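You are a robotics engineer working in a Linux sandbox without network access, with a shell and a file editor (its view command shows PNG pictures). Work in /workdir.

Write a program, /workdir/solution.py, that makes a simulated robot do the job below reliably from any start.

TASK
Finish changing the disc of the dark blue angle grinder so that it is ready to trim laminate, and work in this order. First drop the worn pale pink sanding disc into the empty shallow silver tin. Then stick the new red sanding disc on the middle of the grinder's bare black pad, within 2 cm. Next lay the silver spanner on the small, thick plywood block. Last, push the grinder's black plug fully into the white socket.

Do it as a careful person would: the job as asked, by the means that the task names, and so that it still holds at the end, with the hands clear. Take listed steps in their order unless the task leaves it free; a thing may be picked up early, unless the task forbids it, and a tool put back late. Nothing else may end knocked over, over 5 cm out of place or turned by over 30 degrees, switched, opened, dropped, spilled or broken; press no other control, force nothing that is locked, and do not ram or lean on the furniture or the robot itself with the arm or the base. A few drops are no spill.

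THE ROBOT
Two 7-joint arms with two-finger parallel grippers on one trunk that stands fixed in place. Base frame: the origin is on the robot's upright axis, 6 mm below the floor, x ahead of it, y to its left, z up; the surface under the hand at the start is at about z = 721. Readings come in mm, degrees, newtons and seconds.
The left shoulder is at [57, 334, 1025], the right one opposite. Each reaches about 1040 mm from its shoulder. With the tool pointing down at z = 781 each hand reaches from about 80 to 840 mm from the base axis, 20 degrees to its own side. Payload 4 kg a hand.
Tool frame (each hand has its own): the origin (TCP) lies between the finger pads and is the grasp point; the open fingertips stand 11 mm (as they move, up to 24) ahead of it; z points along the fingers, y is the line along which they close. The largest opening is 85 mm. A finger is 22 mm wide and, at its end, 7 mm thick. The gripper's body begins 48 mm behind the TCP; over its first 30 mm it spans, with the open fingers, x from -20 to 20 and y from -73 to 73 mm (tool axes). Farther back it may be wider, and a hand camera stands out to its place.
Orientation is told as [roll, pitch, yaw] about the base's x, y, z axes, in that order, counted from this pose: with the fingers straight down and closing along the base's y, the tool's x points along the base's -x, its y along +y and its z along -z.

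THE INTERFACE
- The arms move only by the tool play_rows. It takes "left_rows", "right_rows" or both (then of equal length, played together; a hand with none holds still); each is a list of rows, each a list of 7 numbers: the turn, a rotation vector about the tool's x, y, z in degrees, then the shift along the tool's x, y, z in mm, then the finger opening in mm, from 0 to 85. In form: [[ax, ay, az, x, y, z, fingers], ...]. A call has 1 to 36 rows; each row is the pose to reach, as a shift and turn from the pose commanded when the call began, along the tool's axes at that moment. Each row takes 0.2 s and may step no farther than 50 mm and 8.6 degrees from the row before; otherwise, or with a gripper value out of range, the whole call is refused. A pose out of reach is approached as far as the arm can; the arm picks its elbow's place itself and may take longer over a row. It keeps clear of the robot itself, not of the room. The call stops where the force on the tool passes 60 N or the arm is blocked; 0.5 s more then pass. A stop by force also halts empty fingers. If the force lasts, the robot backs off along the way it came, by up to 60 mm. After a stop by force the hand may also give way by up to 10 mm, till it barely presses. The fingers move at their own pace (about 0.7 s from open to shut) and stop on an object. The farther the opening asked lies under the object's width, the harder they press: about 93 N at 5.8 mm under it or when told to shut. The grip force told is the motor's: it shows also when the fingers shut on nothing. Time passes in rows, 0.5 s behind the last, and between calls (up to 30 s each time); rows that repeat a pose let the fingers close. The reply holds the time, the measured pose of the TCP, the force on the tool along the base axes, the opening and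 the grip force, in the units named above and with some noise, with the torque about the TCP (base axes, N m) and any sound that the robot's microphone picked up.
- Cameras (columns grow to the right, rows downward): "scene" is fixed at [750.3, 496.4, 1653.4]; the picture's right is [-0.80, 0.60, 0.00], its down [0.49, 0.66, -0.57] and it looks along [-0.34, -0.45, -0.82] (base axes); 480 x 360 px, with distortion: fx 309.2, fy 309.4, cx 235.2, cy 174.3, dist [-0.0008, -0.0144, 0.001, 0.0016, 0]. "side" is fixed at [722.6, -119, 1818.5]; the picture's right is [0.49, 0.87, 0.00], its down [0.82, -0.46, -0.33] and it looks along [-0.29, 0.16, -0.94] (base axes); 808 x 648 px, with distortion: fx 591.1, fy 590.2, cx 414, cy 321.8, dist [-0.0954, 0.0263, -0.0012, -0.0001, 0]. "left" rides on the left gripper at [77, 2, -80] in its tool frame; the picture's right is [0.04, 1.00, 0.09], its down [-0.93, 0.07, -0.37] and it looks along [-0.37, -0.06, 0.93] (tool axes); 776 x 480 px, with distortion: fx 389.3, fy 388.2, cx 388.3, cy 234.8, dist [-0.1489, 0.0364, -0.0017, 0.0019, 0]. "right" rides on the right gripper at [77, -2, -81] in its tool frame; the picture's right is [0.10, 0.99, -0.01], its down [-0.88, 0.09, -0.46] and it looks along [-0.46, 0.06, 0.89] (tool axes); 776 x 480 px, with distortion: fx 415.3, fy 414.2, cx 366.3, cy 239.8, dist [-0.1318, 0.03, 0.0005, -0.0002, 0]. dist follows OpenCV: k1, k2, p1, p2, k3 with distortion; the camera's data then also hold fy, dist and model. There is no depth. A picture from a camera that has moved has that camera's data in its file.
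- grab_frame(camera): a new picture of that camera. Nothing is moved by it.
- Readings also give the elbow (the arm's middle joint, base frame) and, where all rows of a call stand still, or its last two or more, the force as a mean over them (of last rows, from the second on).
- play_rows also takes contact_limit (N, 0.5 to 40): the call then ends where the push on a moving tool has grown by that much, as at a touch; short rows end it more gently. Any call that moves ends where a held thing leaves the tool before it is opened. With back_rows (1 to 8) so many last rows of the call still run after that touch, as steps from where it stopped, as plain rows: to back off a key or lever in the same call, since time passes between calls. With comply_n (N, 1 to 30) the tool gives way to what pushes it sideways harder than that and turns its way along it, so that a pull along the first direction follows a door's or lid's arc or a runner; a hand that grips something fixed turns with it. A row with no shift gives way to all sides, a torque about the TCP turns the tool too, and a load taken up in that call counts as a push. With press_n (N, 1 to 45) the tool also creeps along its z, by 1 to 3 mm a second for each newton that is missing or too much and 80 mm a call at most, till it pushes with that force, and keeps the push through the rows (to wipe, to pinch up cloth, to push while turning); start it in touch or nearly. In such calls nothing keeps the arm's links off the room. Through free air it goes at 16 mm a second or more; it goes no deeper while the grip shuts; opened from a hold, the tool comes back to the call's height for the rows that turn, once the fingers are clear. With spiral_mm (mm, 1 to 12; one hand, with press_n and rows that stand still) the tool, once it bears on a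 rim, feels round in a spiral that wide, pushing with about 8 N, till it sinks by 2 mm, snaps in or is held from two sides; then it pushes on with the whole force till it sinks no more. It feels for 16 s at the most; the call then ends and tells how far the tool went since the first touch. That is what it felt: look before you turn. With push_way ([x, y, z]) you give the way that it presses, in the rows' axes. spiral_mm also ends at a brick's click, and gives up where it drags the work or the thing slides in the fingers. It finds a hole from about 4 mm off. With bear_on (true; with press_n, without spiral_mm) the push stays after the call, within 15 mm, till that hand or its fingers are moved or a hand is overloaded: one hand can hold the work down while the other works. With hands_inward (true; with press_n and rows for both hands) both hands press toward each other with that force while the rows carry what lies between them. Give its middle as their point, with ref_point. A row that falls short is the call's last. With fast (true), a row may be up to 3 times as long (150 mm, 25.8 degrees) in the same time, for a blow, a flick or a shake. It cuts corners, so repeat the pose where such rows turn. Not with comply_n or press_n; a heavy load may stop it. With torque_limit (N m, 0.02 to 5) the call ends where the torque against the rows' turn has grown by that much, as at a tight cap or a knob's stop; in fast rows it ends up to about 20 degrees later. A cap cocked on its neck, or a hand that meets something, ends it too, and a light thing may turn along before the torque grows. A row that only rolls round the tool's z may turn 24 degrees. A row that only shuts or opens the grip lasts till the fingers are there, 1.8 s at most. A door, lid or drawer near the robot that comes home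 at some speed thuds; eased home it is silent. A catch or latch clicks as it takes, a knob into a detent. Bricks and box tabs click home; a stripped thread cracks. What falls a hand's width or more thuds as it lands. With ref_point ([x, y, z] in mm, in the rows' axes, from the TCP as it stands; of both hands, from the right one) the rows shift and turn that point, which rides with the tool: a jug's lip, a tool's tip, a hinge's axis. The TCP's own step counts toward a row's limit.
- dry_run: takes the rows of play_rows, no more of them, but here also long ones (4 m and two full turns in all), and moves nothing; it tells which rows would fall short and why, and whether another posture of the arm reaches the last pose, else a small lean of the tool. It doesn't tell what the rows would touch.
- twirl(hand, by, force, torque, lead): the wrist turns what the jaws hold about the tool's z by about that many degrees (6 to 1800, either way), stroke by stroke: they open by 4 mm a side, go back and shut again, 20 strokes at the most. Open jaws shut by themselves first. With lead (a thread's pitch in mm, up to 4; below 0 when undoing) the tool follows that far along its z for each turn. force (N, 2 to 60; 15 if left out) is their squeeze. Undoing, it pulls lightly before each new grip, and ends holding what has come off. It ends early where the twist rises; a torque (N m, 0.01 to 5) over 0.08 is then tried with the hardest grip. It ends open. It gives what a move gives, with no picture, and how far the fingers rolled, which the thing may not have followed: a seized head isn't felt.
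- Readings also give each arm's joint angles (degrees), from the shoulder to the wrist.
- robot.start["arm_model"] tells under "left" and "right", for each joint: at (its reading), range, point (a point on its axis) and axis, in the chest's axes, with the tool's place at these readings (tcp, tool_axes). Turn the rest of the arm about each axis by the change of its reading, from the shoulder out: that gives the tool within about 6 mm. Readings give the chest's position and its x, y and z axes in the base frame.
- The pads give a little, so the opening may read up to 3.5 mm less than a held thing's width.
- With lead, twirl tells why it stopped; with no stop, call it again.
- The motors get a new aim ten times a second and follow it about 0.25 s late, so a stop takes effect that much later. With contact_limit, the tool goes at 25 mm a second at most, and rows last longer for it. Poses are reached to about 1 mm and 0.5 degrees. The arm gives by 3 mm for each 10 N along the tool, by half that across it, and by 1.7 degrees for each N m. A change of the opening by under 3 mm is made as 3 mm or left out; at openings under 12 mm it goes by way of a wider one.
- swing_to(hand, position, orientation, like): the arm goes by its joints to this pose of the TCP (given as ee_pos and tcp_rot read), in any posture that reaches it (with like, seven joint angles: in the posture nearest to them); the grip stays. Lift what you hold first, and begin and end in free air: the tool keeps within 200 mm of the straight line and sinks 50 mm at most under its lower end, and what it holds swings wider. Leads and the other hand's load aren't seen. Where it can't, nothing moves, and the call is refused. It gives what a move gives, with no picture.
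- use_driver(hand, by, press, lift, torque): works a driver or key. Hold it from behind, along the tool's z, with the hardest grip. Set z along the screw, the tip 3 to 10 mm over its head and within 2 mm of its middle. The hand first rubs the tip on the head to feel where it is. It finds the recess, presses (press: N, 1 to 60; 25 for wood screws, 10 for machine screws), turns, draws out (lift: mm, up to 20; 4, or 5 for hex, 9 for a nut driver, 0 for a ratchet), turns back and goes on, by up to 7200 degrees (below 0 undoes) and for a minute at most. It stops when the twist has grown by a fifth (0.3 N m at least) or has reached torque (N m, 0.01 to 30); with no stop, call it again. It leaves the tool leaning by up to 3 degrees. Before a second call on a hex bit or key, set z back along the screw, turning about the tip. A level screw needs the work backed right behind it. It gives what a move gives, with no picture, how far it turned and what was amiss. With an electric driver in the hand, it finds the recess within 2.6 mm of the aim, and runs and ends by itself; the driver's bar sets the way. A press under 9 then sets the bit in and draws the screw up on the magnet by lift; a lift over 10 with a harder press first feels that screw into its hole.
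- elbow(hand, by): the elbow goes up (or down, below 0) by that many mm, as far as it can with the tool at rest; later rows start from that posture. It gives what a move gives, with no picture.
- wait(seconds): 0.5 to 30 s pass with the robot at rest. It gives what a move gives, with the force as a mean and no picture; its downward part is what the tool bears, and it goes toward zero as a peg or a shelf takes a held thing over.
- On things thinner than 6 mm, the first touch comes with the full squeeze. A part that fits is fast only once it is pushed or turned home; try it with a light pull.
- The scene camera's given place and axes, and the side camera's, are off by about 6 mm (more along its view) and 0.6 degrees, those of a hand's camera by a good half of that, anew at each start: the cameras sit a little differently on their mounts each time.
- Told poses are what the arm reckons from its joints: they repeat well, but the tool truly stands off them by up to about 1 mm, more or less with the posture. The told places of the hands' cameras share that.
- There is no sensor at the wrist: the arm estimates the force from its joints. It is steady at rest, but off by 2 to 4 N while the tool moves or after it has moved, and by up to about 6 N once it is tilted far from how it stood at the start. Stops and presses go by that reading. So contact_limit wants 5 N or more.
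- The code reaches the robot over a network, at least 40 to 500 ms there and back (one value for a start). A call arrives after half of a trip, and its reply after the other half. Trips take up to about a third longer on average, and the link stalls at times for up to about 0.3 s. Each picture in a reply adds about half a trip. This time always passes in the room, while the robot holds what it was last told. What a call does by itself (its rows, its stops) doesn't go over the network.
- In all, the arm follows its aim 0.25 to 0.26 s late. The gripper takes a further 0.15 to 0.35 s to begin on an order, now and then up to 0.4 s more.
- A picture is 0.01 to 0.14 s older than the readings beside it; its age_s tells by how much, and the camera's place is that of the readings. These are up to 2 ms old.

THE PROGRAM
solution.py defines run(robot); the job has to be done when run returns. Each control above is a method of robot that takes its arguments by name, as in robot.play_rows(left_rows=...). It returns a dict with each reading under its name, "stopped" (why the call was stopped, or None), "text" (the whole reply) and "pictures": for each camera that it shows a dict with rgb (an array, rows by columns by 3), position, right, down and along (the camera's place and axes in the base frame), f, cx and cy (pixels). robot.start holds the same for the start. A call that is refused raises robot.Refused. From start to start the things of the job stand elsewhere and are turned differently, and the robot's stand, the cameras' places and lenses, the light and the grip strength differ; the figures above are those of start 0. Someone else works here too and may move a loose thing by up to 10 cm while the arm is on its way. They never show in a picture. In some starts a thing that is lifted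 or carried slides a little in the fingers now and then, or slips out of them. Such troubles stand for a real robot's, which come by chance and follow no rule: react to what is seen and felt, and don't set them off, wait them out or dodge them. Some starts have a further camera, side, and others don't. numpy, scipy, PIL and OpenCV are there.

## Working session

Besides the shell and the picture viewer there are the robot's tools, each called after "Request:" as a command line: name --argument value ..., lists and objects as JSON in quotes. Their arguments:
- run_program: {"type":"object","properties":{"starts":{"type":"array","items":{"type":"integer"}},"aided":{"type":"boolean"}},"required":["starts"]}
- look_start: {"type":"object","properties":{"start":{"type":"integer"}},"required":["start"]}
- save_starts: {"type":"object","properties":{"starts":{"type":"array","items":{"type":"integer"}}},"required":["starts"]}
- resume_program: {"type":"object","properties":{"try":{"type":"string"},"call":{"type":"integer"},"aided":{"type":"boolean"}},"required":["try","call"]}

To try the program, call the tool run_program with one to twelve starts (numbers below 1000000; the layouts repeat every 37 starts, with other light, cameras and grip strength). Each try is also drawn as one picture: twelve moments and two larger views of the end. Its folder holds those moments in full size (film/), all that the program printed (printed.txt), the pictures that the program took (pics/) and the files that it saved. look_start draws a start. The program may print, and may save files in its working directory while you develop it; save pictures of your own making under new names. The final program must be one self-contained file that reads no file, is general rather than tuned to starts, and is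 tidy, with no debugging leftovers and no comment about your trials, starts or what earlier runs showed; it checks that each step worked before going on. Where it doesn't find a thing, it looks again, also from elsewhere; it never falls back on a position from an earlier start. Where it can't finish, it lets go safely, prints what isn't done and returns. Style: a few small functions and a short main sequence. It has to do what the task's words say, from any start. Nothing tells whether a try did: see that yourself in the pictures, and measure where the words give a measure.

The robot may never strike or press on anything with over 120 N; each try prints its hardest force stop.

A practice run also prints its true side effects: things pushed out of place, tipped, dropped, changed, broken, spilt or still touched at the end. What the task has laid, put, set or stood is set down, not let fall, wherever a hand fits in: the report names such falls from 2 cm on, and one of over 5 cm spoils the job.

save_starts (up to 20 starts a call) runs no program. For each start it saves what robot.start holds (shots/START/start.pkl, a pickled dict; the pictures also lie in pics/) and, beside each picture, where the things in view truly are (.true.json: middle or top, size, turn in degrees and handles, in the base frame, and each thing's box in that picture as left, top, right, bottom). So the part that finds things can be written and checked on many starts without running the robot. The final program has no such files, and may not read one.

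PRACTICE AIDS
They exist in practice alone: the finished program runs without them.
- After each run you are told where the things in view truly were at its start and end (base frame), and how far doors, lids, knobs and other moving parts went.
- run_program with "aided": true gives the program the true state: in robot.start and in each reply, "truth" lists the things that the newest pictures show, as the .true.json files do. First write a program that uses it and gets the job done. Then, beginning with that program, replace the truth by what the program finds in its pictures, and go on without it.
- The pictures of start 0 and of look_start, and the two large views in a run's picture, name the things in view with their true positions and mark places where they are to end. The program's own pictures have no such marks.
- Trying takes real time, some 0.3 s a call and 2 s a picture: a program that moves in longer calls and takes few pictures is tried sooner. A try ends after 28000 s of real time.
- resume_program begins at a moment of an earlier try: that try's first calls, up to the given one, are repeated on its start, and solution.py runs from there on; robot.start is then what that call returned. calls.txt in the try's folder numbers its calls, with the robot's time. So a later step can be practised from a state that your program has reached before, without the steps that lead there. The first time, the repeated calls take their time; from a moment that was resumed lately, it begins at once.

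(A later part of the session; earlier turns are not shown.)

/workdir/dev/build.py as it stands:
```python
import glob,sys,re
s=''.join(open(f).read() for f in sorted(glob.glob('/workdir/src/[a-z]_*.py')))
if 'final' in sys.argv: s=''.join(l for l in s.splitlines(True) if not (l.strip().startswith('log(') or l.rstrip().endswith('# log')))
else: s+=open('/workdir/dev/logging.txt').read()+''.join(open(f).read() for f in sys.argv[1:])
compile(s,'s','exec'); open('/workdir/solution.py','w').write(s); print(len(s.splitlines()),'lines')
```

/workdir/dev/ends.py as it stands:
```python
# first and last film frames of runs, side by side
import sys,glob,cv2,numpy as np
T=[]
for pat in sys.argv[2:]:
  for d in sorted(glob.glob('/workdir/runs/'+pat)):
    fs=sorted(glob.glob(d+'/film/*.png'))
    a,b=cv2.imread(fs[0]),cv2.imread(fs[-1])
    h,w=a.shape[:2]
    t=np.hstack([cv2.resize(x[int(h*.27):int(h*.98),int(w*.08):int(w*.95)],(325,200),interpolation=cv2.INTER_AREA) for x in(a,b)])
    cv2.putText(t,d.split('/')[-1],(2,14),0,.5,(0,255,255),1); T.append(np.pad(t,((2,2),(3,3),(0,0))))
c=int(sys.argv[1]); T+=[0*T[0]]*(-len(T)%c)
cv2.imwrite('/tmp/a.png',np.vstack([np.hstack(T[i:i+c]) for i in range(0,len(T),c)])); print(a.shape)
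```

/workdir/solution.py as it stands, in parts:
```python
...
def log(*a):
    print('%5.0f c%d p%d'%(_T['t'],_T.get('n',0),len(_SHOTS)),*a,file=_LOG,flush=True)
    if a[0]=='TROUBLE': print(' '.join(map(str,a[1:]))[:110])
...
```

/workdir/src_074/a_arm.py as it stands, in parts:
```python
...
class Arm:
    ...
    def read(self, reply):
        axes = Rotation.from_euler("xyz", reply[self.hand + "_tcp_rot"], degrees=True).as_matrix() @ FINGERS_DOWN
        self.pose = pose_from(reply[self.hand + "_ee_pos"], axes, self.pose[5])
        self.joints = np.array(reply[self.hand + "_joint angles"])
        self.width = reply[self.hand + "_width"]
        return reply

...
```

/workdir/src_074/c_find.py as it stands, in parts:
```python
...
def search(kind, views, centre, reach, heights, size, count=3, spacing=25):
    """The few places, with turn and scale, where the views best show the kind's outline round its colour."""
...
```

View /tmp/a.png

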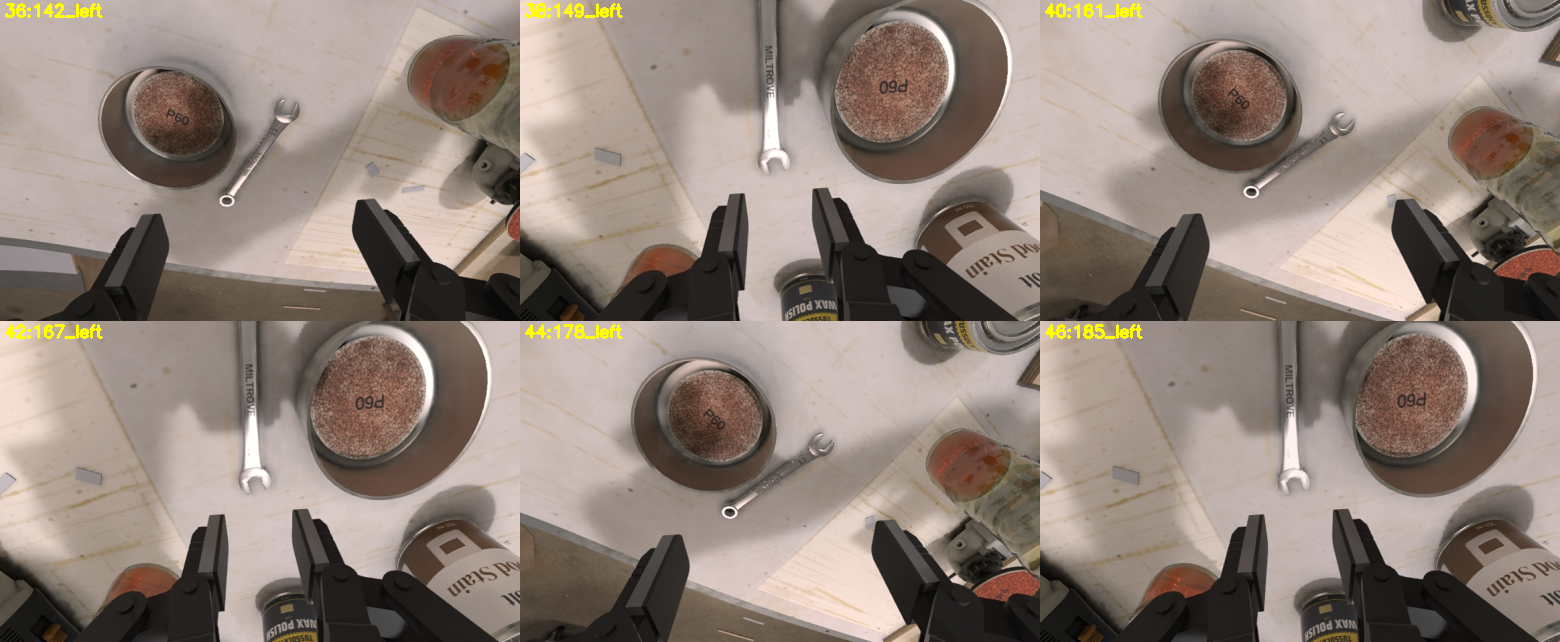

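```bash
cd /workdir; python3 - <<'EOF'
import glob,re
import numpy as np
for d in sorted(glob.glob('runs/0[5-7]*/log.txt')):
    L=open(d).read().splitlines()
    for i,l in enumerate(L):
        if 'stayed spanner' in l:
            blk=L[i+1:i+7]
            g=[x for x in blk if 'grasp' in x]; s=[x for x in blk if '   . ' in x]; ld=[x for x in blk if ' land ' in x]
            if g and s and ld:
                num=lambda x:[float(v) for v in re.search(r'\[([^\]]*)\]',x).group(1).split()]
                a,b=num(s[0]),num(g[0]); F=re.search(r'F (\[[^\]]*\])',s[0]).group(1)
                later=[x for x in L[i+1:i+16] if 'TROUBLE' in x]
                print(d[5:-8], 'lean %3.0f'%np.hypot(*a[3:5]),'dz %.1f'%(b[2]-a[2]),'w',g[0].split()[-1],F,ld[0].split()[-1], later[0][22:70] if later else '')
EOF
```

```text
050_start101 lean  25 dz 1.0 w 12.1 [-0.8, -1.2, -1.0] 0.3 
051_start111 lean   0 dz 1.1 w 12.6 [-0.2, -1.6, 1.3] -1.2 
051_start112 lean   0 dz 1.0 w 13.4 [-0.4, 1.0, 2.4] 0.6 
051_start113 lean   0 dz 0.8 w 12.0 [-1.5, 1.4, 0.9] -0.4 
051_start115 lean   0 dz 1.2 w 12.0 [-2.8, 0.3, 2.8] -0.1 
051_start116 lean   3 dz 0.5 w 12.9 [0.1, -1.6, 1.2] -0.0 
051_start117 lean   0 dz 0.8 w 12.8 [-0.5, -0.1, 0.8] -0.2 
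051_start118 lean   0 dz 1.2 w 11.6 [0.4, -0.2, 1.5] 0.0 
051_start119 lean  12 dz 0.5 w 0.0 [0.1, 0.8, -0.2] 1.6  spanner the fingers missed the spanner
051_start119 lean  24 dz 0.4 w 13.2 [0.4, 0.6, -0.7] 1.3 
051_start120 lean   0 dz 1.2 w 12.0 [-0.3, 0.5, 2.8] 0.0  spanner stopped in row 6 (left hand): the held 
051_start120 lean   0 dz 0.9 w 12.0 [0.3, -0.7, 2.6] -0.5 
051_start121 lean   0 dz 0.6 w 12.0 [0.9, 2.2, -1.0] 1.5 
051_start122 lean   0 dz 0.6 w 13.3 [-1.7, 3.2, 0.4] 0.8 
052_start114 lean  48 dz 0.2 w 13.9 [-0.7, -1.7, 3.1] 0.3 
054_start123 lean   3 dz 0.5 w 12.8 [-0.3, 0.3, 2.5] 0.3 
054_start127 lean  12 dz 1.0 w 12.6 [-0.2, -1.5, 2.1] 0.1  spanner stopped in row 5 (left hand): the held 
054_start127 lean  12 dz 1.0 w 12.6 [0.6, -2.0, 2.5] 0.3 
054_start134 lean   0 dz 1.1 w 13.2 [-1.3, -0.3, 0.9] 1.2  spanner stopped in row 6 (left hand): the held 
054_start134 lean   0 dz 1.0 w 13.2 [-0.4, -0.4, 2.4] 1.6 
060_start127 lean  12 dz 0.5 w 11.8 [-1.1, 0.4, 2.2] 0.1 
064_start144 lean   0 dz 1.0 w 13.2 [-0.7, -2.8, 0.9] -0.2 
064_start145 lean  24 dz 0.8 w 12.4 [-2.2, -0.8, 1.5] 0.5 
064_start146 lean  12 dz 0.5 w 13.9 [-0.2, 0.4, 1.0] 1.0 
073_start122 lean   0 dz 0.9 w 13.3 [-1.9, 3.4, 1.2] 1.0  spanner stopped in row 6 (left hand): the held 
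073_start122 lean   0 dz 0.6 w 13.3 [-0.8, 1.5, 0.1] 1.0 
073_start145 lean  24 dz 0.8 w 12.4 [-1.5, -0.9, 1.5] -0.3 
073_start181 lean   0 dz 0.9 w 13.3 [0.5, 0.0, 1.3] -1.1 
074_start160 lean   3 dz 0.5 w 12.8 [-0.3, 0.3, 0.8] -0.1 
074_start161 lean  12 dz 0.5 w 14.1 [0.1, -0.4, 1.8] 0.0 
074_start162 lean   0 dz 1.1 w 13.2 [1.1, 2.1, 2.3] -0.9 
074_start163 lean   0 dz 0.7 w 12.5 [-0.8, -0.9, 3.5] -0.4 
074_start164 lean  12 dz 0.9 w 12.8 [-0.1, 0.7, 2.5] -2.1 
074_start165 lean   0 dz 1.0 w 13.3 [0.1, -1.9, -0.4] 0.2 
074_start166 lean  12 dz 1.0 w 13.3 [0.7, -0.6, 1.4] -0.5 
074_start167 lean  24 dz 1.1 w 13.7 [-1.1, -0.3, 2.8] 2.6 
074_start168 lean   0 dz 1.3 w 11.9 [-2.7, -1.7, 2.7] -0.5 
074_start169 lean   1 dz 3.5 w 0.0 [-0.5, 2.4, -1.3] -2.0  spanner the fingers missed the spanner
074_start169 lean   0 dz 2.9 w 0.0 [0.0, 1.2, 1.8] -2.4  spanner the fingers missed the spanner
074_start169 lean   0 dz -0.4 w 17.9 [0.3, 0.8, -1.0] -1.7 
074_start170 lean   0 dz 0.8 w 14.4 [-1.1, -1.3, 1.5] 0.3 
074_start171 lean   0 dz 1.0 w 12.8 [-1.0, 1.1, 0.9] 0.5 
```

```bash
cd /workdir; python3 dev/build.py final; cp solution.py final_d.py; awk 'length>120' solution.py; grep -nE "log\(|# log|debug|\.note|truth|open\(" solution.py; python3 -m pyflakes solution.py 2>/dev/null; python3 -c "import solution"; wc -l solution.py
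```

```text
1304 lines
295:        logs = np.log(cv2.GaussianBlur(picture["rgb"].astype(np.float32), (0, 0), 0.7) + 15)
298:        logs = np.minimum(logs - white, np.log(np.float32(270)) - white.max())
500:        colour = np.log(colour + 0.03)
1304 solution.py
```

Request:
run_program --starts '[172,185,186,187,188,189,190,191,192,193,194,195]'

```text
start 172: the program ran to its end; ended at 537 s after 213 calls; force stops 0; side effects: none; picture: runs/078_start172/film.png
truly, at the start (base frame, mm): used sanding disc middle [495.0, -133.0, 921.0], turned 89.0 degrees; shallow tin middle [733.0, -150.0, 823.0], turned 5.0 degrees; new coarse disc middle [491.0, 73.0, 870.0], turned 89.0 degrees; grinder pad face top [694.0, 379.0, 902.0], turned 89.0 degrees; spanner middle [734.0, 49.0, 800.0], turned -60.0 degrees; plywood block middle [410.0, 222.0, 805.0], turned 160.0 degrees; grinder plug middle [415.0, -182.0, 819.0], turned -176.0 degrees; socket middle [336.0, -451.0, 831.0], turned 89.0 degrees; glue spreader middle [622.0, 193.0, 1083.0], turned 96.0 degrees; cut-off glue bottle middle [622.0, 193.0, 939.0], turned 71.0 degrees; small wax polish tin middle [491.0, 73.0, 833.0], turned 89.0 degrees; wood stain tin middle [518.0, -128.0, 858.0], turned 89.0 degrees; grinder cord middle [342.0, 309.0, 801.0]; grinder switch middle [590.0, 346.0, 828.0], slid to 0.0 (shut 0.0, open 12.0); angle grinder middle [567.0, 382.0, 835.0], turned -1.0 degrees; grinder pad middle [694.0, 379.0, 896.0], turned to 0.0 degrees (shut 0.0, open 360.0)
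truly, at the end (base frame, mm): used sanding disc middle [733.0, -147.0, 801.0], turned 117.0 degrees; shallow tin middle [733.0, -150.0, 823.0], turned 5.0 degrees; new coarse disc middle [698.0, 377.0, 903.0], turned 18.0 degrees; grinder pad face top [694.0, 379.0, 902.0], turned 89.0 degrees; spanner middle [409.0, 222.0, 818.0], turned -19.0 degrees; plywood block middle [410.0, 222.0, 805.0], turned 160.0 degrees; grinder plug middle [336.0, -451.0, 845.0], turned -91.0 degrees; socket middle [336.0, -451.0, 831.0], turned 89.0 degrees; glue spreader middle [622.0, 193.0, 1083.0], turned 96.0 degrees; claw hammer middle [518.0, -457.0, 813.0], turned 95.0 degrees; angle grinder middle [567.0, 382.0, 835.0], turned -2.0 degrees; grinder switch middle [590.0, 346.0, 828.0], slid to 0.0 (shut 0.0, open 12.0); grinder pad middle [694.0, 379.0, 896.0], turned to 0.1 degrees (shut 0.0, open 360.0); flat file middle [636.0, 459.0, 799.0], turned 171.0 degrees; cut-off glue bottle middle [622.0, 193.0, 939.0], turned 71.0 degrees; laminate chip middle [620.0, -343.0, 797.0], turned -149.0 degrees
truly, parts that move: grinder switch slides from 0 (shut) to 12 (open) mm: 0 at the start, 0 to 0 on the way, 0 at the end; grinder pad turns from 0 (shut) to 360 (open) degrees: 0 at the start, 0 to 0.2 on the way, 0.1 at the end

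start 185: the program ran to its end; ended at 440 s after 187 calls; force stops 0; side effects: none; picture: runs/078_start185/film.png
truly, at the start (base frame, mm): used sanding disc middle [503.0, -62.0, 835.0], turned 97.0 degrees; shallow tin middle [728.0, -24.0, 746.0], turned -179.0 degrees; new coarse disc middle [473.0, 122.0, 788.0], turned 97.0 degrees; grinder pad face top [615.0, 422.0, 817.0], turned 97.0 degrees; spanner middle [671.0, 134.0, 725.0], turned -13.0 degrees; plywood block middle [378.0, 264.0, 729.0], turned -35.0 degrees; grinder plug middle [485.0, -459.0, 741.0], turned 147.0 degrees; socket middle [400.0, -367.0, 751.0], turned 97.0 degrees; glue spreader middle [553.0, 275.0, 986.0], turned 149.0 degrees; cut-off glue bottle middle [553.0, 275.0, 853.0], turned 124.0 degrees; small wax polish tin middle [473.0, 122.0, 754.0], turned 97.0 degrees; grinder pad middle [615.0, 422.0, 811.0], turned to 0.0 degrees (shut 0.0, open 360.0); grinder switch middle [526.0, 380.0, 750.0], slid to 0.0 (shut 0.0, open 10.0); grinder cord middle [357.0, 254.0, 731.0]; wood stain tin middle [522.0, -55.0, 778.0], turned 97.0 degrees; angle grinder middle [501.0, 409.0, 756.0], turned 7.0 degrees
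truly, at the end (base frame, mm): used sanding disc middle [732.0, -23.0, 726.0], turned 76.0 degrees; shallow tin middle [728.0, -24.0, 746.0], turned -179.0 degrees; new coarse disc middle [612.0, 423.0, 818.0], turned 46.0 degrees; grinder pad face top [615.0, 422.0, 817.0], turned 97.0 degrees; spanner middle [378.0, 264.0, 741.0], turned -20.0 degrees; plywood block middle [378.0, 264.0, 729.0], turned -35.0 degrees; grinder plug middle [400.0, -367.0, 765.0], turned 96.0 degrees; socket middle [400.0, -367.0, 751.0], turned 97.0 degrees; glue spreader middle [553.0, 275.0, 986.0], turned 149.0 degrees; cut-off glue bottle middle [553.0, 275.0, 853.0], turned 124.0 degrees; grinder pad middle [615.0, 422.0, 811.0], turned to -0.0 degrees (shut 0.0, open 360.0); angle grinder middle [501.0, 409.0, 756.0], turned 7.0 degrees; grinder switch middle [526.0, 380.0, 750.0], slid to 0.0 (shut 0.0, open 10.0); flat file middle [549.0, 496.0, 723.0], turned -171.0 degrees
truly, parts that move: grinder pad turns from 0 (shut) to 360 (open) degrees: 0 at the start, 0 to 0 on the way, -0 at the end; grinder switch slides from 0 (shut) to 10 (open) mm: 0 at the start, 0 to 0 on the way, 0 at the end

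start 186: the program ran to its end; ended at 505 s after 214 calls; force stops 0; side effects: none; picture: runs/078_start186/film.png
truly, at the start (base frame, mm): used sanding disc middle [540.0, -113.0, 821.0], turned 89.0 degrees; shallow tin middle [757.0, -128.0, 734.0], turned 75.0 degrees; new coarse disc middle [536.0, 71.0, 777.0], turned 89.0 degrees; grinder pad face top [716.0, 343.0, 804.0], turned 89.0 degrees; spanner middle [680.0, 30.0, 714.0], turned 13.0 degrees; plywood block middle [442.0, 202.0, 719.0], turned 84.0 degrees; grinder plug middle [436.0, -159.0, 730.0], turned 141.0 degrees; socket middle [399.0, -395.0, 739.0], turned 89.0 degrees; glue spreader middle [706.0, 200.0, 977.0], turned 149.0 degrees; cut-off glue bottle middle [706.0, 200.0, 843.0], turned 124.0 degrees; small wax polish tin middle [536.0, 71.0, 743.0], turned 89.0 degrees; grinder switch middle [623.0, 314.0, 738.0], slid to 0.0 (shut 0.0, open 10.0); grinder cord middle [418.0, 286.0, 712.0]; angle grinder middle [602.0, 346.0, 744.0], turned -1.0 degrees; grinder pad middle [716.0, 343.0, 798.0], turned to 0.0 degrees (shut 0.0, open 360.0); wood stain tin middle [560.0, -108.0, 765.0], turned 89.0 degrees
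truly, at the end (base frame, mm): used sanding disc middle [762.0, -129.0, 714.0], turned 98.0 degrees; shallow tin middle [757.0, -128.0, 734.0], turned 75.0 degrees; new coarse disc middle [704.0, 347.0, 805.0], turned 36.0 degrees; grinder pad face top [716.0, 343.0, 804.0], turned 88.0 degrees; spanner middle [442.0, 201.0, 731.0], turned 84.0 degrees; plywood block middle [442.0, 202.0, 719.0], turned 84.0 degrees; grinder plug middle [399.0, -395.0, 753.0], turned 89.0 degrees; socket middle [399.0, -395.0, 739.0], turned 89.0 degrees; glue spreader middle [706.0, 200.0, 977.0], turned 149.0 degrees
truly, parts that move: grinder switch slides from 0 (shut) to 10 (open) mm: 0 at the start, 0 to 0 on the way, 0 at the end; grinder pad turns from 0 (shut) to 360 (open) degrees: 0 at the start, -2.2 to 0 on the way, -0.8 at the end

start 187: the program ran to its end; ended at 556 s after 216 calls; force stops 0; side effects: none; picture: runs/078_start187/film.png
truly, at the start (base frame, mm): used sanding disc middle [535.0, -134.0, 818.0], turned 95.0 degrees; shallow tin middle [741.0, -133.0, 731.0], turned 175.0 degrees; new coarse disc middle [512.0, 46.0, 776.0], turned 95.0 degrees; grinder pad face top [660.0, 334.0, 801.0], turned 95.0 degrees; spanner middle [718.0, 35.0, 711.0], turned -149.0 degrees; plywood block middle [437.0, 188.0, 715.0], turned -44.0 degrees; grinder plug middle [488.0, -200.0, 727.0], turned -19.0 degrees; socket middle [425.0, -427.0, 736.0], turned 95.0 degrees; glue spreader middle [652.0, 144.0, 963.0], turned 103.0 degrees; cut-off glue bottle middle [652.0, 144.0, 835.0], turned 78.0 degrees; wood stain tin middle [554.0, -127.0, 762.0], turned 95.0 degrees; grinder pad middle [660.0, 334.0, 795.0], turned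 to 0.0 degrees (shut 0.0, open 360.0); small wax polish tin middle [512.0, 46.0, 741.0], turned 95.0 degrees; grinder switch middle [572.0, 295.0, 735.0], slid to 0.0 (shut 0.0, open 10.0); angle grinder middle [548.0, 325.0, 741.0], turned 5.0 degrees; claw hammer middle [585.0, -415.0, 720.0], turned 102.0 degrees
truly, at the end (base frame, mm): used sanding disc middle [747.0, -131.0, 712.0], turned 46.0 degrees; shallow tin middle [741.0, -133.0, 731.0], turned 175.0 degrees; new coarse disc middle [662.0, 338.0, 801.0], turned 46.0 degrees; grinder pad face top [660.0, 334.0, 801.0], turned 96.0 degrees; spanner middle [434.0, 191.0, 726.0], turned 137.0 degrees; plywood block middle [437.0, 187.0, 715.0], turned -44.0 degrees; grinder plug middle [425.0, -427.0, 750.0], turned -85.0 degrees; socket middle [425.0, -427.0, 736.0], turned 95.0 degrees; grinder pad middle [660.0, 334.0, 795.0], turned to 1.2 degrees (shut 0.0, open 360.0); glue spreader middle [652.0, 144.0, 963.0], turned 103.0 degrees
truly, parts that move: grinder pad turns from 0 (shut) to 360 (open) degrees: 0 at the start, 0 to 1.2 on the way, 1.2 at the end; grinder switch slides from 0 (shut) to 10 (open) mm: 0 at the start, 0 to 0 on the way, 0 at the end

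start 188: the program ran to its end; ended at 1182 s after 365 calls; force stops 0; side effects: none; picture: runs/078_start188/film.png
truly, at the start (base frame, mm): used sanding disc middle [591.0, -128.0, 923.0], turned 93.0 degrees; shallow tin middle [796.0, -109.0, 825.0], turned -94.0 degrees; new coarse disc middle [570.0, 77.0, 878.0], turned 93.0 degrees; grinder pad face top [747.0, 400.0, 904.0], turned 93.0 degrees; spanner middle [819.0, 72.0, 802.0], turned -96.0 degrees; plywood block middle [508.0, 190.0, 807.0], turned -176.0 degrees; grinder plug middle [527.0, -239.0, 820.0], turned 35.0 degrees; socket middle [459.0, -459.0, 832.0], turned 93.0 degrees; glue spreader middle [695.0, 175.0, 1098.0], turned 164.0 degrees; grinder cord middle [455.0, 258.0, 806.0]; cut-off glue bottle middle [695.0, 175.0, 948.0], turned 139.0 degrees; small wax polish tin middle [570.0, 77.0, 838.0], turned 93.0 degrees; wood stain tin middle [614.0, -121.0, 860.0], turned 93.0 degrees; claw hammer middle [643.0, -449.0, 814.0], turned 100.0 degrees; grinder switch middle [646.0, 358.0, 830.0], slid to 0.0 (shut 0.0, open 12.0); angle grinder middle [620.0, 393.0, 836.0], turned 3.0 degrees
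truly, at the end (base frame, mm): used sanding disc middle [795.0, -105.0, 803.0], turned 98.0 degrees; shallow tin middle [796.0, -109.0, 825.0], turned -94.0 degrees; new coarse disc middle [749.0, 399.0, 905.0], turned 65.0 degrees; grinder pad face top [747.0, 400.0, 904.0], turned 95.0 degrees; spanner middle [505.0, 191.0, 820.0], turned 139.0 degrees; plywood block middle [508.0, 190.0, 807.0], turned -176.0 degrees; grinder plug middle [459.0, -459.0, 846.0], turned 93.0 degrees; socket middle [459.0, -459.0, 832.0], turned 93.0 degrees; angle grinder middle [620.0, 393.0, 836.0], turned 3.0 degrees; grinder switch middle [646.0, 358.0, 830.0], slid to 0.0 (shut 0.0, open 12.0); grinder cord middle [460.0, 237.0, 806.0]; glue spreader middle [695.0, 175.0, 1098.0], turned 164.0 degrees; grinder pad middle [747.0, 400.0, 898.0], turned to 1.3 degrees (shut 0.0, open 360.0); claw hammer middle [643.0, -449.0, 814.0], turned 100.0 degrees; flat file middle [683.0, 519.0, 800.0], turned -174.0 degrees
truly, parts that move: grinder switch slides from 0 (shut) to 12 (open) mm: 0 at the start, 0 to 0 on the way, 0 at the end; grinder pad turns from 0 (shut) to 360 (open) degrees: 0 at the start, 0 to 1.3 on the way, 1.3 at the end

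start 189: the program ran to its end; ended at 523 s after 215 calls; force stops 0; side effects: none; picture: runs/078_start189/film.png
truly, at the start (base frame, mm): used sanding disc middle [522.0, -124.0, 813.0], turned 87.0 degrees; shallow tin middle [724.0, -160.0, 726.0], turned -99.0 degrees; new coarse disc middle [525.0, 59.0, 773.0], turned 87.0 degrees; grinder pad face top [715.0, 324.0, 796.0], turned 87.0 degrees; spanner middle [680.0, 11.0, 705.0], turned 47.0 degrees; plywood block middle [484.0, 191.0, 710.0], turned 165.0 degrees; grinder plug middle [434.0, -456.0, 722.0], turned -169.0 degrees; socket middle [370.0, -401.0, 731.0], turned 87.0 degrees; glue spreader middle [713.0, 212.0, 950.0], turned 146.0 degrees; cut-off glue bottle middle [713.0, 212.0, 825.0], turned 121.0 degrees; small wax polish tin middle [525.0, 59.0, 737.0], turned 87.0 degrees; grinder switch middle [621.0, 298.0, 730.0], slid to 0.0 (shut 0.0, open 10.0); angle grinder middle [602.0, 331.0, 736.0], turned -3.0 degrees; grinder pad middle [715.0, 324.0, 791.0], turned to 0.0 degrees (shut 0.0, open 360.0); wood stain tin middle [542.0, -121.0, 757.0], turned 87.0 degrees; claw hammer middle [533.0, -412.0, 717.0], turned 93.0 degrees
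truly, at the end (base frame, mm): used sanding disc middle [728.0, -159.0, 707.0], turned 97.0 degrees; shallow tin middle [725.0, -160.0, 726.0], turned -99.0 degrees; new coarse disc middle [721.0, 324.0, 797.0], turned 139.0 degrees; grinder pad face top [715.0, 324.0, 796.0], turned 90.0 degrees; spanner middle [488.0, 191.0, 721.0], turned -32.0 degrees; plywood block middle [484.0, 191.0, 710.0], turned 165.0 degrees; grinder plug middle [370.0, -401.0, 745.0], turned -94.0 degrees; socket middle [370.0, -401.0, 731.0], turned 87.0 degrees; glue spreader middle [713.0, 212.0, 950.0], turned 146.0 degrees
truly, parts that move: grinder switch slides from 0 (shut) to 10 (open) mm: 0 at the start, 0 to 0 on the way, 0 at the end; grinder pad turns from 0 (shut) to 360 (open) degrees: 0 at the start, 0 to 3.3 on the way, 3.3 at the end

start 190: the program ran to its end; ended at 558 s after 214 calls; force stops 0; side effects: none; picture: runs/078_start190/film.png
truly, at the start (base frame, mm): used sanding disc middle [535.0, -63.0, 897.0], turned 94.0 degrees; shallow tin middle [781.0, 39.0, 801.0], turned 4.0 degrees; new coarse disc middle [510.0, 138.0, 850.0], turned 94.0 degrees; grinder pad face top [678.0, 458.0, 878.0], turned 94.0 degrees; spanner middle [790.0, 162.0, 778.0], turned 171.0 degrees; plywood block middle [410.0, 291.0, 783.0], turned -77.0 degrees; grinder plug middle [462.0, -82.0, 796.0], turned 75.0 degrees; socket middle [411.0, -390.0, 808.0], turned 94.0 degrees; glue spreader middle [688.0, 292.0, 1052.0], turned 131.0 degrees; wood stain tin middle [557.0, -56.0, 835.0], turned 94.0 degrees; cut-off glue bottle middle [688.0, 292.0, 912.0], turned 106.0 degrees; grinder cord middle [393.0, 342.0, 788.0]; small wax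 polish tin middle [510.0, 138.0, 812.0], turned 94.0 degrees; grinder switch middle [580.0, 416.0, 805.0], slid to 0.0 (shut 0.0, open 11.0); angle grinder middle [553.0, 449.0, 812.0], turned 4.0 degrees; grinder pad middle [678.0, 458.0, 872.0], turned to 0.0 degrees (shut 0.0, open 360.0)
truly, at the end (base frame, mm): used sanding disc middle [775.0, 31.0, 779.0], turned 74.0 degrees; shallow tin middle [771.0, 35.0, 801.0], turned 9.0 degrees; new coarse disc middle [679.0, 459.0, 879.0], turned 58.0 degrees; grinder pad face top [678.0, 458.0, 878.0], turned 96.0 degrees; spanner middle [411.0, 291.0, 795.0], turned -76.0 degrees; plywood block middle [410.0, 291.0, 783.0], turned -77.0 degrees; grinder plug middle [411.0, -390.0, 821.0], turned -86.0 degrees; socket middle [411.0, -390.0, 808.0], turned 94.0 degrees; glue spreader middle [688.0, 292.0, 1052.0], turned 131.0 degrees; angle grinder middle [553.0, 449.0, 812.0], turned 4.0 degrees; grinder pad middle [678.0, 458.0, 872.0], turned to 1.7 degrees (shut 0.0, open 360.0); grinder switch middle [579.0, 416.0, 805.0], slid to 0.0 (shut 0.0, open 11.0); cut-off glue bottle middle [688.0, 292.0, 912.0], turned 106.0 degrees; grinder cord middle [352.0, 303.0, 778.0]; flat file middle [617.0, 538.0, 776.0], turned -167.0 degrees; claw hammer middle [591.0, -377.0, 790.0], turned 101.0 degrees
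truly, parts that move: grinder switch slides from 0 (shut) to 11 (open) mm: 0 at the start, 0 to 0 on the way, 0 at the end; grinder pad turns from 0 (shut) to 360 (open) degrees: 0 at the start, 0 to 1.7 on the way, 1.7 at the end; spindle lock button slides from 0 (shut) to 4 (open) mm: -0 at the start, -0 to -0 on the way, -0 at the end

start 191: the program ran to its end; ended at 486 s after 204 calls; force stops 0; side effects: none; picture: runs/078_start191/film.png
truly, at the start (base frame, mm): used sanding disc middle [540.0, -166.0, 839.0], turned 85.0 degrees; shallow tin middle [783.0, -145.0, 750.0], turned -10.0 degrees; new coarse disc middle [548.0, 21.0, 793.0], turned 85.0 degrees; grinder pad face top [750.0, 287.0, 822.0], turned 85.0 degrees; spanner middle [648.0, -81.0, 729.0], turned -104.0 degrees; plywood block middle [518.0, 165.0, 734.0], turned 39.0 degrees; grinder plug middle [422.0, -293.0, 746.0], turned -14.0 degrees; socket middle [376.0, -444.0, 756.0], turned 85.0 degrees; glue spreader middle [710.0, 124.0, 972.0], turned 163.0 degrees; wood stain tin middle [560.0, -163.0, 782.0], turned 85.0 degrees; claw hammer middle [543.0, -461.0, 739.0], turned 92.0 degrees; grinder cord middle [440.0, 202.0, 733.0]; small wax polish tin middle [548.0, 21.0, 759.0], turned 85.0 degrees; cut-off glue bottle middle [710.0, 124.0, 848.0], turned 138.0 degrees; laminate chip middle [635.0, -364.0, 726.0], turned -168.0 degrees; amber screw tub middle [707.0, -307.0, 763.0], turned 129.0 degrees
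truly, at the end (base frame, mm): used sanding disc middle [790.0, -145.0, 730.0], turned 109.0 degrees; shallow tin middle [784.0, -144.0, 750.0], turned -10.0 degrees; new coarse disc middle [757.0, 286.0, 822.0], turned 147.0 degrees; grinder pad face top [747.0, 286.0, 822.0], turned 86.0 degrees; spanner middle [518.0, 164.0, 746.0], turned -140.0 degrees; plywood block middle [519.0, 165.0, 734.0], turned 39.0 degrees; grinder plug middle [376.0, -445.0, 769.0], turned -95.0 degrees; socket middle [376.0, -444.0, 756.0], turned 85.0 degrees; claw hammer middle [543.0, -461.0, 739.0], turned 92.0 degrees
truly, parts that move: grinder switch slides from 0 (shut) to 11 (open) mm: 0 at the start, 0 to 0 on the way, 0 at the end; grinder pad turns from 0 (shut) to 360 (open) degrees: 0 at the start, 0 to 2 on the way, 2 at the end

start 192: the program ran to its end; ended at 504 s after 191 calls; force stops 0; side effects: none; picture: runs/078_start192/film.png
truly, at the start (base frame, mm): used sanding disc middle [538.0, -132.0, 814.0], turned 94.0 degrees; shallow tin middle [771.0, -134.0, 727.0], turned 3.0 degrees; new coarse disc middle [516.0, 48.0, 766.0], turned 94.0 degrees; grinder pad face top [668.0, 332.0, 797.0], turned 94.0 degrees; spanner middle [701.0, 16.0, 707.0], turned -135.0 degrees; plywood block middle [478.0, 222.0, 711.0], turned -168.0 degrees; grinder plug middle [475.0, -287.0, 724.0], turned -87.0 degrees; socket middle [424.0, -423.0, 732.0], turned 94.0 degrees; glue spreader middle [701.0, 212.0, 941.0], turned 116.0 degrees; cut-off glue bottle middle [701.0, 212.0, 822.0], turned 91.0 degrees; grinder switch middle [580.0, 295.0, 731.0], slid to 0.0 (shut 0.0, open 10.0); angle grinder middle [557.0, 324.0, 737.0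], turned 4.0 degrees; grinder pad middle [668.0, 332.0, 791.0], turned to 0.0 degrees (shut 0.0, open 360.0); grinder cord middle [392.0, 220.0, 710.0]; small wax polish tin middle [516.0, 48.0, 735.0], turned 94.0 degrees; wood stain tin middle [556.0, -126.0, 758.0], turned 94.0 degrees
truly, at the end (base frame, mm): used sanding disc middle [770.0, -134.0, 708.0], turned 104.0 degrees; shallow tin middle [771.0, -134.0, 727.0], turned 3.0 degrees; new coarse disc middle [679.0, 331.0, 797.0], turned 154.0 degrees; grinder pad face top [668.0, 332.0, 797.0], turned 95.0 degrees; spanner middle [478.0, 220.0, 722.0], turned -168.0 degrees; plywood block middle [478.0, 222.0, 711.0], turned -168.0 degrees; grinder plug middle [424.0, -423.0, 746.0], turned -86.0 degrees; socket middle [424.0, -423.0, 732.0], turned 94.0 degrees; glue spreader middle [701.0, 212.0, 941.0], turned 116.0 degrees
truly, parts that move: grinder switch slides from 0 (shut) to 10 (open) mm: 0 at the start, 0 to 0 on the way, 0 at the end; grinder pad turns from 0 (shut) to 360 (open) degrees: 0 at the start, -0.1 to 0.6 on the way, 0.6 at the end

start 193: the program ran to its end; ended at 644 s after 244 calls; force stops 0; side effects: none; picture: runs/078_start193/film.png
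truly, at the start (base frame, mm): used sanding disc middle [575.0, -71.0, 888.0], turned 93.0 degrees; shallow tin middle [751.0, -70.0, 793.0], turned 92.0 degrees; new coarse disc middle [556.0, 129.0, 840.0], turned 93.0 degrees; grinder pad face top [731.0, 442.0, 870.0], turned 93.0 degrees; spanner middle [790.0, 136.0, 770.0], turned -149.0 degrees; plywood block middle [504.0, 266.0, 775.0], turned -136.0 degrees; grinder plug middle [456.0, -286.0, 788.0], turned 144.0 degrees; socket middle [443.0, -392.0, 799.0], turned 93.0 degrees; small wax polish tin middle [556.0, 129.0, 803.0], turned 93.0 degrees; glue spreader middle [731.0, 323.0, 1066.0], turned 169.0 degrees; wood stain tin middle [597.0, -65.0, 827.0], turned 93.0 degrees; cut-off glue bottle middle [731.0, 323.0, 916.0], turned 144.0 degrees; grinder cord middle [438.0, 337.0, 775.0]; grinder switch middle [632.0, 403.0, 797.0], slid to 0.0 (shut 0.0, open 11.0); angle grinder middle [607.0, 436.0, 804.0], turned 3.0 degrees; claw hammer middle [620.0, -384.0, 782.0], turned 100.0 degrees
truly, at the end (base frame, mm): used sanding disc middle [754.0, -74.0, 771.0], turned 43.0 degrees; shallow tin middle [751.0, -70.0, 793.0], turned 92.0 degrees; new coarse disc middle [730.0, 444.0, 870.0], turned 65.0 degrees; grinder pad face top [731.0, 442.0, 870.0], turned 95.0 degrees; spanner middle [504.0, 265.0, 787.0], turned -150.0 degrees; plywood block middle [504.0, 266.0, 775.0], turned -136.0 degrees; grinder plug middle [443.0, -392.0, 814.0], turned 94.0 degrees; socket middle [443.0, -392.0, 799.0], turned 93.0 degrees; glue spreader middle [731.0, 323.0, 1066.0], turned 169.0 degrees; grinder cord middle [433.0, 304.0, 780.0]; angle grinder middle [607.0, 436.0, 804.0], turned 3.0 degrees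; grinder switch middle [632.0, 403.0, 797.0], slid to 0.0 (shut 0.0, open 11.0); grinder pad middle [731.0, 442.0, 863.0], turned to 2.4 degrees (shut 0.0, open 360.0); cut-off glue bottle middle [731.0, 323.0, 916.0], turned 144.0 degrees; flat file middle [670.0, 512.0, 768.0], turned -179.0 degrees
truly, parts that move: grinder switch slides from 0 (shut) to 11 (open) mm: 0 at the start, 0 to 0 on the way, 0 at the end; grinder pad turns from 0 (shut) to 360 (open) degrees: 0 at the start, 0 to 2.4 on the way, 2.4 at the end

start 194: the program ran to its end; ended at 475 s after 192 calls; force stops 0; side effects: none; picture: runs/078_start194/film.png
truly, at the start (base frame, mm): used sanding disc middle [553.0, -124.0, 824.0], turned 95.0 degrees; shallow tin middle [747.0, -136.0, 736.0], turned 20.0 degrees; new coarse disc middle [529.0, 59.0, 780.0], turned 95.0 degrees; grinder pad face top [681.0, 352.0, 807.0], turned 95.0 degrees; spanner middle [660.0, 17.0, 715.0], turned 134.0 degrees; plywood block middle [533.0, 196.0, 720.0], turned 87.0 degrees; grinder plug middle [522.0, -200.0, 732.0], turned -138.0 degrees; socket middle [440.0, -423.0, 741.0], turned 95.0 degrees; glue spreader middle [654.0, 179.0, 952.0], turned 112.0 degrees; wood stain tin middle [572.0, -118.0, 767.0], turned 95.0 degrees; cut-off glue bottle middle [654.0, 179.0, 831.0], turned 87.0 degrees; claw hammer middle [603.0, -411.0, 726.0], turned 102.0 degrees; grinder switch middle [591.0, 312.0, 740.0], slid to 0.0 (shut 0.0, open 10.0); angle grinder middle [567.0, 342.0, 746.0], turned 5.0 degrees; grinder pad middle [681.0, 352.0, 801.0], turned to 0.0 degrees (shut 0.0, open 360.0); grinder cord middle [394.0, 253.0, 716.0]
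truly, at the end (base frame, mm): used sanding disc middle [751.0, -135.0, 716.0], turned 104.0 degrees; shallow tin middle [747.0, -136.0, 736.0], turned 20.0 degrees; new coarse disc middle [685.0, 351.0, 807.0], turned 45.0 degrees; grinder pad face top [681.0, 352.0, 807.0], turned 96.0 degrees; spanner middle [534.0, 196.0, 731.0], turned -93.0 degrees; plywood block middle [532.0, 196.0, 720.0], turned 87.0 degrees; grinder plug middle [440.0, -423.0, 755.0], turned -85.0 degrees; socket middle [440.0, -423.0, 741.0], turned 95.0 degrees; glue spreader middle [654.0, 179.0, 952.0], turned 112.0 degrees; grinder pad middle [681.0, 352.0, 801.0], turned to 1.2 degrees (shut 0.0, open 360.0)
truly, parts that move: grinder switch slides from 0 (shut) to 10 (open) mm: 0 at the start, 0 to 0 on the way, 0 at the end; grinder pad turns from 0 (shut) to 360 (open) degrees: 0 at the start, 0 to 2.3 on the way, 1.2 at the end

start 195: the program ran to its end; ended at 452 s after 189 calls; force stops 0; side effects: none; picture: runs/078_start195/film.png
truly, at the start (base frame, mm): used sanding disc middle [495.0, -109.0, 832.0], turned 91.0 degrees; shallow tin middle [729.0, -60.0, 743.0], turned -159.0 degrees; new coarse disc middle [484.0, 78.0, 786.0], turned 91.0 degrees; grinder pad face top [658.0, 362.0, 815.0], turned 91.0 degrees; spanner middle [636.0, 92.0, 722.0], turned -142.0 degrees; plywood block middle [374.0, 187.0, 727.0], turned -98.0 degrees; grinder plug middle [422.0, -295.0, 739.0], turned 87.0 degrees; socket middle [360.0, -402.0, 749.0], turned 91.0 degrees; glue spreader middle [595.0, 243.0, 992.0], turned 130.0 degrees; cut-off glue bottle middle [595.0, 243.0, 855.0], turned 105.0 degrees; wood stain tin middle [515.0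, -104.0, 775.0], turned 91.0 degrees; claw hammer middle [526.0, -402.0, 732.0], turned 98.0 degrees; small wax polish tin middle [484.0, 78.0, 752.0], turned 91.0 degrees; laminate chip middle [608.0, -302.0, 719.0], turned -142.0 degrees; amber screw tub middle [682.0, -278.0, 757.0], turned 116.0 degrees; grinder cord middle [384.0, 253.0, 733.0]
truly, at the end (base frame, mm): used sanding disc middle [732.0, -62.0, 723.0], turned 53.0 degrees; shallow tin middle [729.0, -60.0, 743.0], turned -159.0 degrees; new coarse disc middle [664.0, 360.0, 816.0], turned 131.0 degrees; grinder pad face top [658.0, 362.0, 815.0], turned 91.0 degrees; spanner middle [374.0, 184.0, 738.0], turned -97.0 degrees; plywood block middle [374.0, 187.0, 727.0], turned -98.0 degrees; grinder plug middle [360.0, -402.0, 762.0], turned 91.0 degrees; socket middle [360.0, -402.0, 749.0], turned 91.0 degrees; glue spreader middle [595.0, 243.0, 992.0], turned 130.0 degrees; cut-off glue bottle middle [595.0, 243.0, 855.0], turned 105.0 degrees; grinder pad middle [658.0, 362.0, 809.0], turned to 0.0 degrees (shut 0.0, open 360.0); angle grinder middle [542.0, 361.0, 754.0], turned 1.0 degrees; grinder switch middle [565.0, 329.0, 747.0], slid to 0.0 (shut 0.0, open 11.0)
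truly, parts that move: grinder pad turns from 0 (shut) to 360 (open) degrees: 0 at the start, 0 to 0 on the way, 0 at the end; grinder switch slides from 0 (shut) to 11 (open) mm: 0 at the start, 0 to 0 on the way, 0 at the end
```

```bash
cd /workdir; cat runs/078_*/printed.txt; python3 dev/ends.py 3 '078*'; cp /tmp/a.png /tmp/ends78.png; awk '{printf "%s:%s:%s ", $1,$2,substr($4,1,1)}' runs/078_start188/calls.txt | cut -c1-5000; ls runs/078_start188/pics | wc -l
```

```text
(400, 640, 3)
1:1.3:p 2:3.8:s 3:5.5:p 4:6.3:p 5:7.5:s 6:9.8:p 7:11.0:p 8:11.1:g 9:13.1:p 10:13.2:g 11:14.9:p 12:15.0:g 13:17.9:p 14:18.0:g 15:20.1:p 16:20.2:g 17:23.1:p 18:23.2:g 19:26.0:p 20:26.1:g 21:28.4:p 22:28.5:g 23:35.4:p 24:35.5:g 25:37.5:p 26:37.6:g 27:39.5:p 28:39.6:g 29:41.3:p 30:41.7:g 31:44.5:p 32:44.6:g 33:47.5:p 34:47.8:g 35:50.8:p 36:51.0:g 37:53.6:p 38:53.8:g 39:55.8:p 40:56.0:g 41:62.8:p 42:63.0:g 43:97.3:p 44:97.5:g 45:101.4:p 46:101.5:g 47:106.1:p 48:106.2:g 49:108.3:p 50:112.8:p 51:112.9:g 52:114.4:p 53:117.0:p 54:119.0:p 55:120.2:p 56:121.8:p 57:123.1:p 58:125.1:p 59:126.9:p 60:131.2:p 61:131.3:g 62:138.6:p 63:138.7:g 64:140.6:p 65:141.6:p 66:143.8:p 67:148.1:p 68:148.2:g 69:151.9:p 70:152.0:g 71:160.8:p 72:163.4:p 73:163.5:g 74:171.8:p 75:176.5:p 76:176.6:g 77:180.5:p 78:180.6:g 79:184.3:p 80:184.4:g 81:186.5:p 82:191.2:p 83:191.3:g 84:192.8:p 85:194.6:p 86:196.7:p 87:197.8:p 88:199.7:p 89:200.9:p 90:202.9:p 91:204.7:p 92:213.6:p 93:213.8:g 94:215.3:p 95:216.5:p 96:218.2:p 97:222.8:p 98:224.1:p 99:225.8:p 100:230.2:p 101:230.3:g 102:234.9:p 103:235.1:g 104:239.9:p 105:240.0:g 106:242.2:p 107:245.7:p 108:253.5:p 109:256.9:p 110:257.8:p 111:260.4:p 112:261.8:p 113:265.6:p 114:267.6:s 115:269.6:p 116:276.0:p 117:276.1:g 118:280.2:p 119:280.4:g 120:285.6:p 121:285.7:g 122:288.7:p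 123:290.7:p 124:291.6:p 125:295.7:p 126:301.4:p 127:301.5:g 128:310.2:p 129:313.9:p 130:314.0:g 131:322.7:p 132:324.7:p 133:324.8:g 134:327.6:p 135:329.8:p 136:330.8:p 137:332.7:p 138:338.3:p 139:344.9:p 140:348.6:p 141:349.4:p 142:355.6:p 143:357.6:p 144:359.6:p 145:365.4:p 146:365.5:g 147:374.3:p 148:378.7:p 149:378.9:g 150:388.1:p 151:392.0:p 152:392.1:g 153:394.9:p 154:397.1:p 155:397.9:p 156:399.9:p 157:408.3:p 158:414.9:p 159:418.4:p 160:420.0:p 161:427.8:p 162:429.5:p 163:431.5:p 164:441.4:p 165:442.7:p 166:442.9:g 167:451.7:p 168:455.2:p 169:455.4:g 170:464.0:p 171:467.8:p 172:467.9:g 173:471.0:p 174:481.1:p 175:485.3:p 176:485.4:g 177:493.3:p 178:496.6:p 179:498.4:p 180:500.2:p 181:531.4:p 182:532.4:p 183:540.2:p 184:542.0:p 185:544.2:p 186:546.0:p 187:547.7:p 188:549.3:p 189:554.0:p 190:560.8:p 191:564.1:p 192:565.0:p 193:571.2:p 194:572.5:p 195:574.7:p 196:585.2:p 197:586.6:p 198:586.8:g 199:590.4:p 200:590.5:g 201:599.2:p 202:602.8:p 203:602.9:g 204:605.8:p 205:608.4:p 206:608.5:g 207:616.4:p 208:619.7:p 209:621.5:p 210:623.4:p 211:654.6:p 212:655.4:p 213:663.3:p 214:664.9:p 215:667.3:p 216:669.1:p 217:670.8:p 218:675.5:p 219:682.1:p 220:685.4:p 221:686.2:p 222:692.4:p 223:693.8:p 224:696.0:p 225:702.6:p 226:702.7:g 227:707.4:p 228:707.5:g 229:716.2:p 230:720.0:p 231:720.1:g 232:722.8:p 233:725.7:p 234:725.8:g 235:733.5:p 236:736.8:p 237:738.6:p 238:740.4:p 239:771.6:p 240:772.4:p 241:780.2:p 242:781.9:p 243:784.2:p 244:786.1:p 245:787.7:p 246:789.3:p 247:794.0:p 248:800.7:p 249:804.1:p 250:804.9:p 251:811.1:p 252:812.4:p 253:814.6:p 254:824.3:p 255:824.5:g 256:829.1:p 257:829.2:g 258:837.8:p 259:841.0:p 260:841.1:g 261:844.3:p 262:847.1:p 263:847.2:g 264:855.1:p 265:858.5:p 266:860.3:p 267:862.1:p 268:893.3:p 269:894.2:p 270:902.0:p 271:903.6:p 272:905.8:p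 273:907.8:p 274:912.6:p 275:919.1:p 276:922.7:p 277:923.5:p 278:931.4:p 279:933.5:p 280:936.5:p 281:942.8:p 282:942.9:g 283:947.5:p 284:947.6:g 285:956.3:p 286:959.7:p 287:959.8:g 288:962.7:p 289:969.5:p 290:969.6:g 291:977.5:p 292:980.6:p 293:982.4:p 294:984.2:p 295:992.1:p 296:992.2:g 297:999.9:p 298:1000.1:g 299:1003.8:p 300:1003.9:g 301:1012.6:p 302:1015.4:p 303:1015.6:g 304:1021.0:p 305:1021.1:g 306:1029.0:p 307:1032.1:p 308:1032.9:p 309:1034.5:p 310:1035.8:p 311:1037.8:p 312:1044.0:p 313:1044.2:g 314:1048.5:p 315:1048.7:g 316:1057.3:p 317:1058.7:p 318:1058.8:g 319:1064.4:p 320:1064.5:g 321:1069.4:p 322:1069.5:g 323:1073.6:p 324:1073.8:g 325:1077.5:p 326:1077.6:g 327:1082.5:p 328:1082.7:g 329:1086.4:p 330:1086.5:g 331:1090.3:p 332:1090.4:g 333:1092.4:p 334:1096.0:p 335:1096.1:g 336:1097.8:p 337:1103.0:p 338:1104.8:p 339:1107.0:p 340:1110.4:p 341:1112.0:p 342:1112.8:p 343:1124.0:p 344:1127.0:p 345:1128.4:p 346:1130.0:p 347:1131.4:p 348:1133.4:p 349:1135.5:p 350:1143.3:p 351:1146.4:p 352:1147.2:p 353:1149.9:p 354:1151.1:p 355:1153.1:p 356:1157.8:p 357:1157.9:g 358:1162.1:p 359:1162.2:g 360:1167.1:p 361:1167.2:g 362:1171.7:p 363:1171.8:g 364:1177.7:p 365:1182.2:s 
176
```

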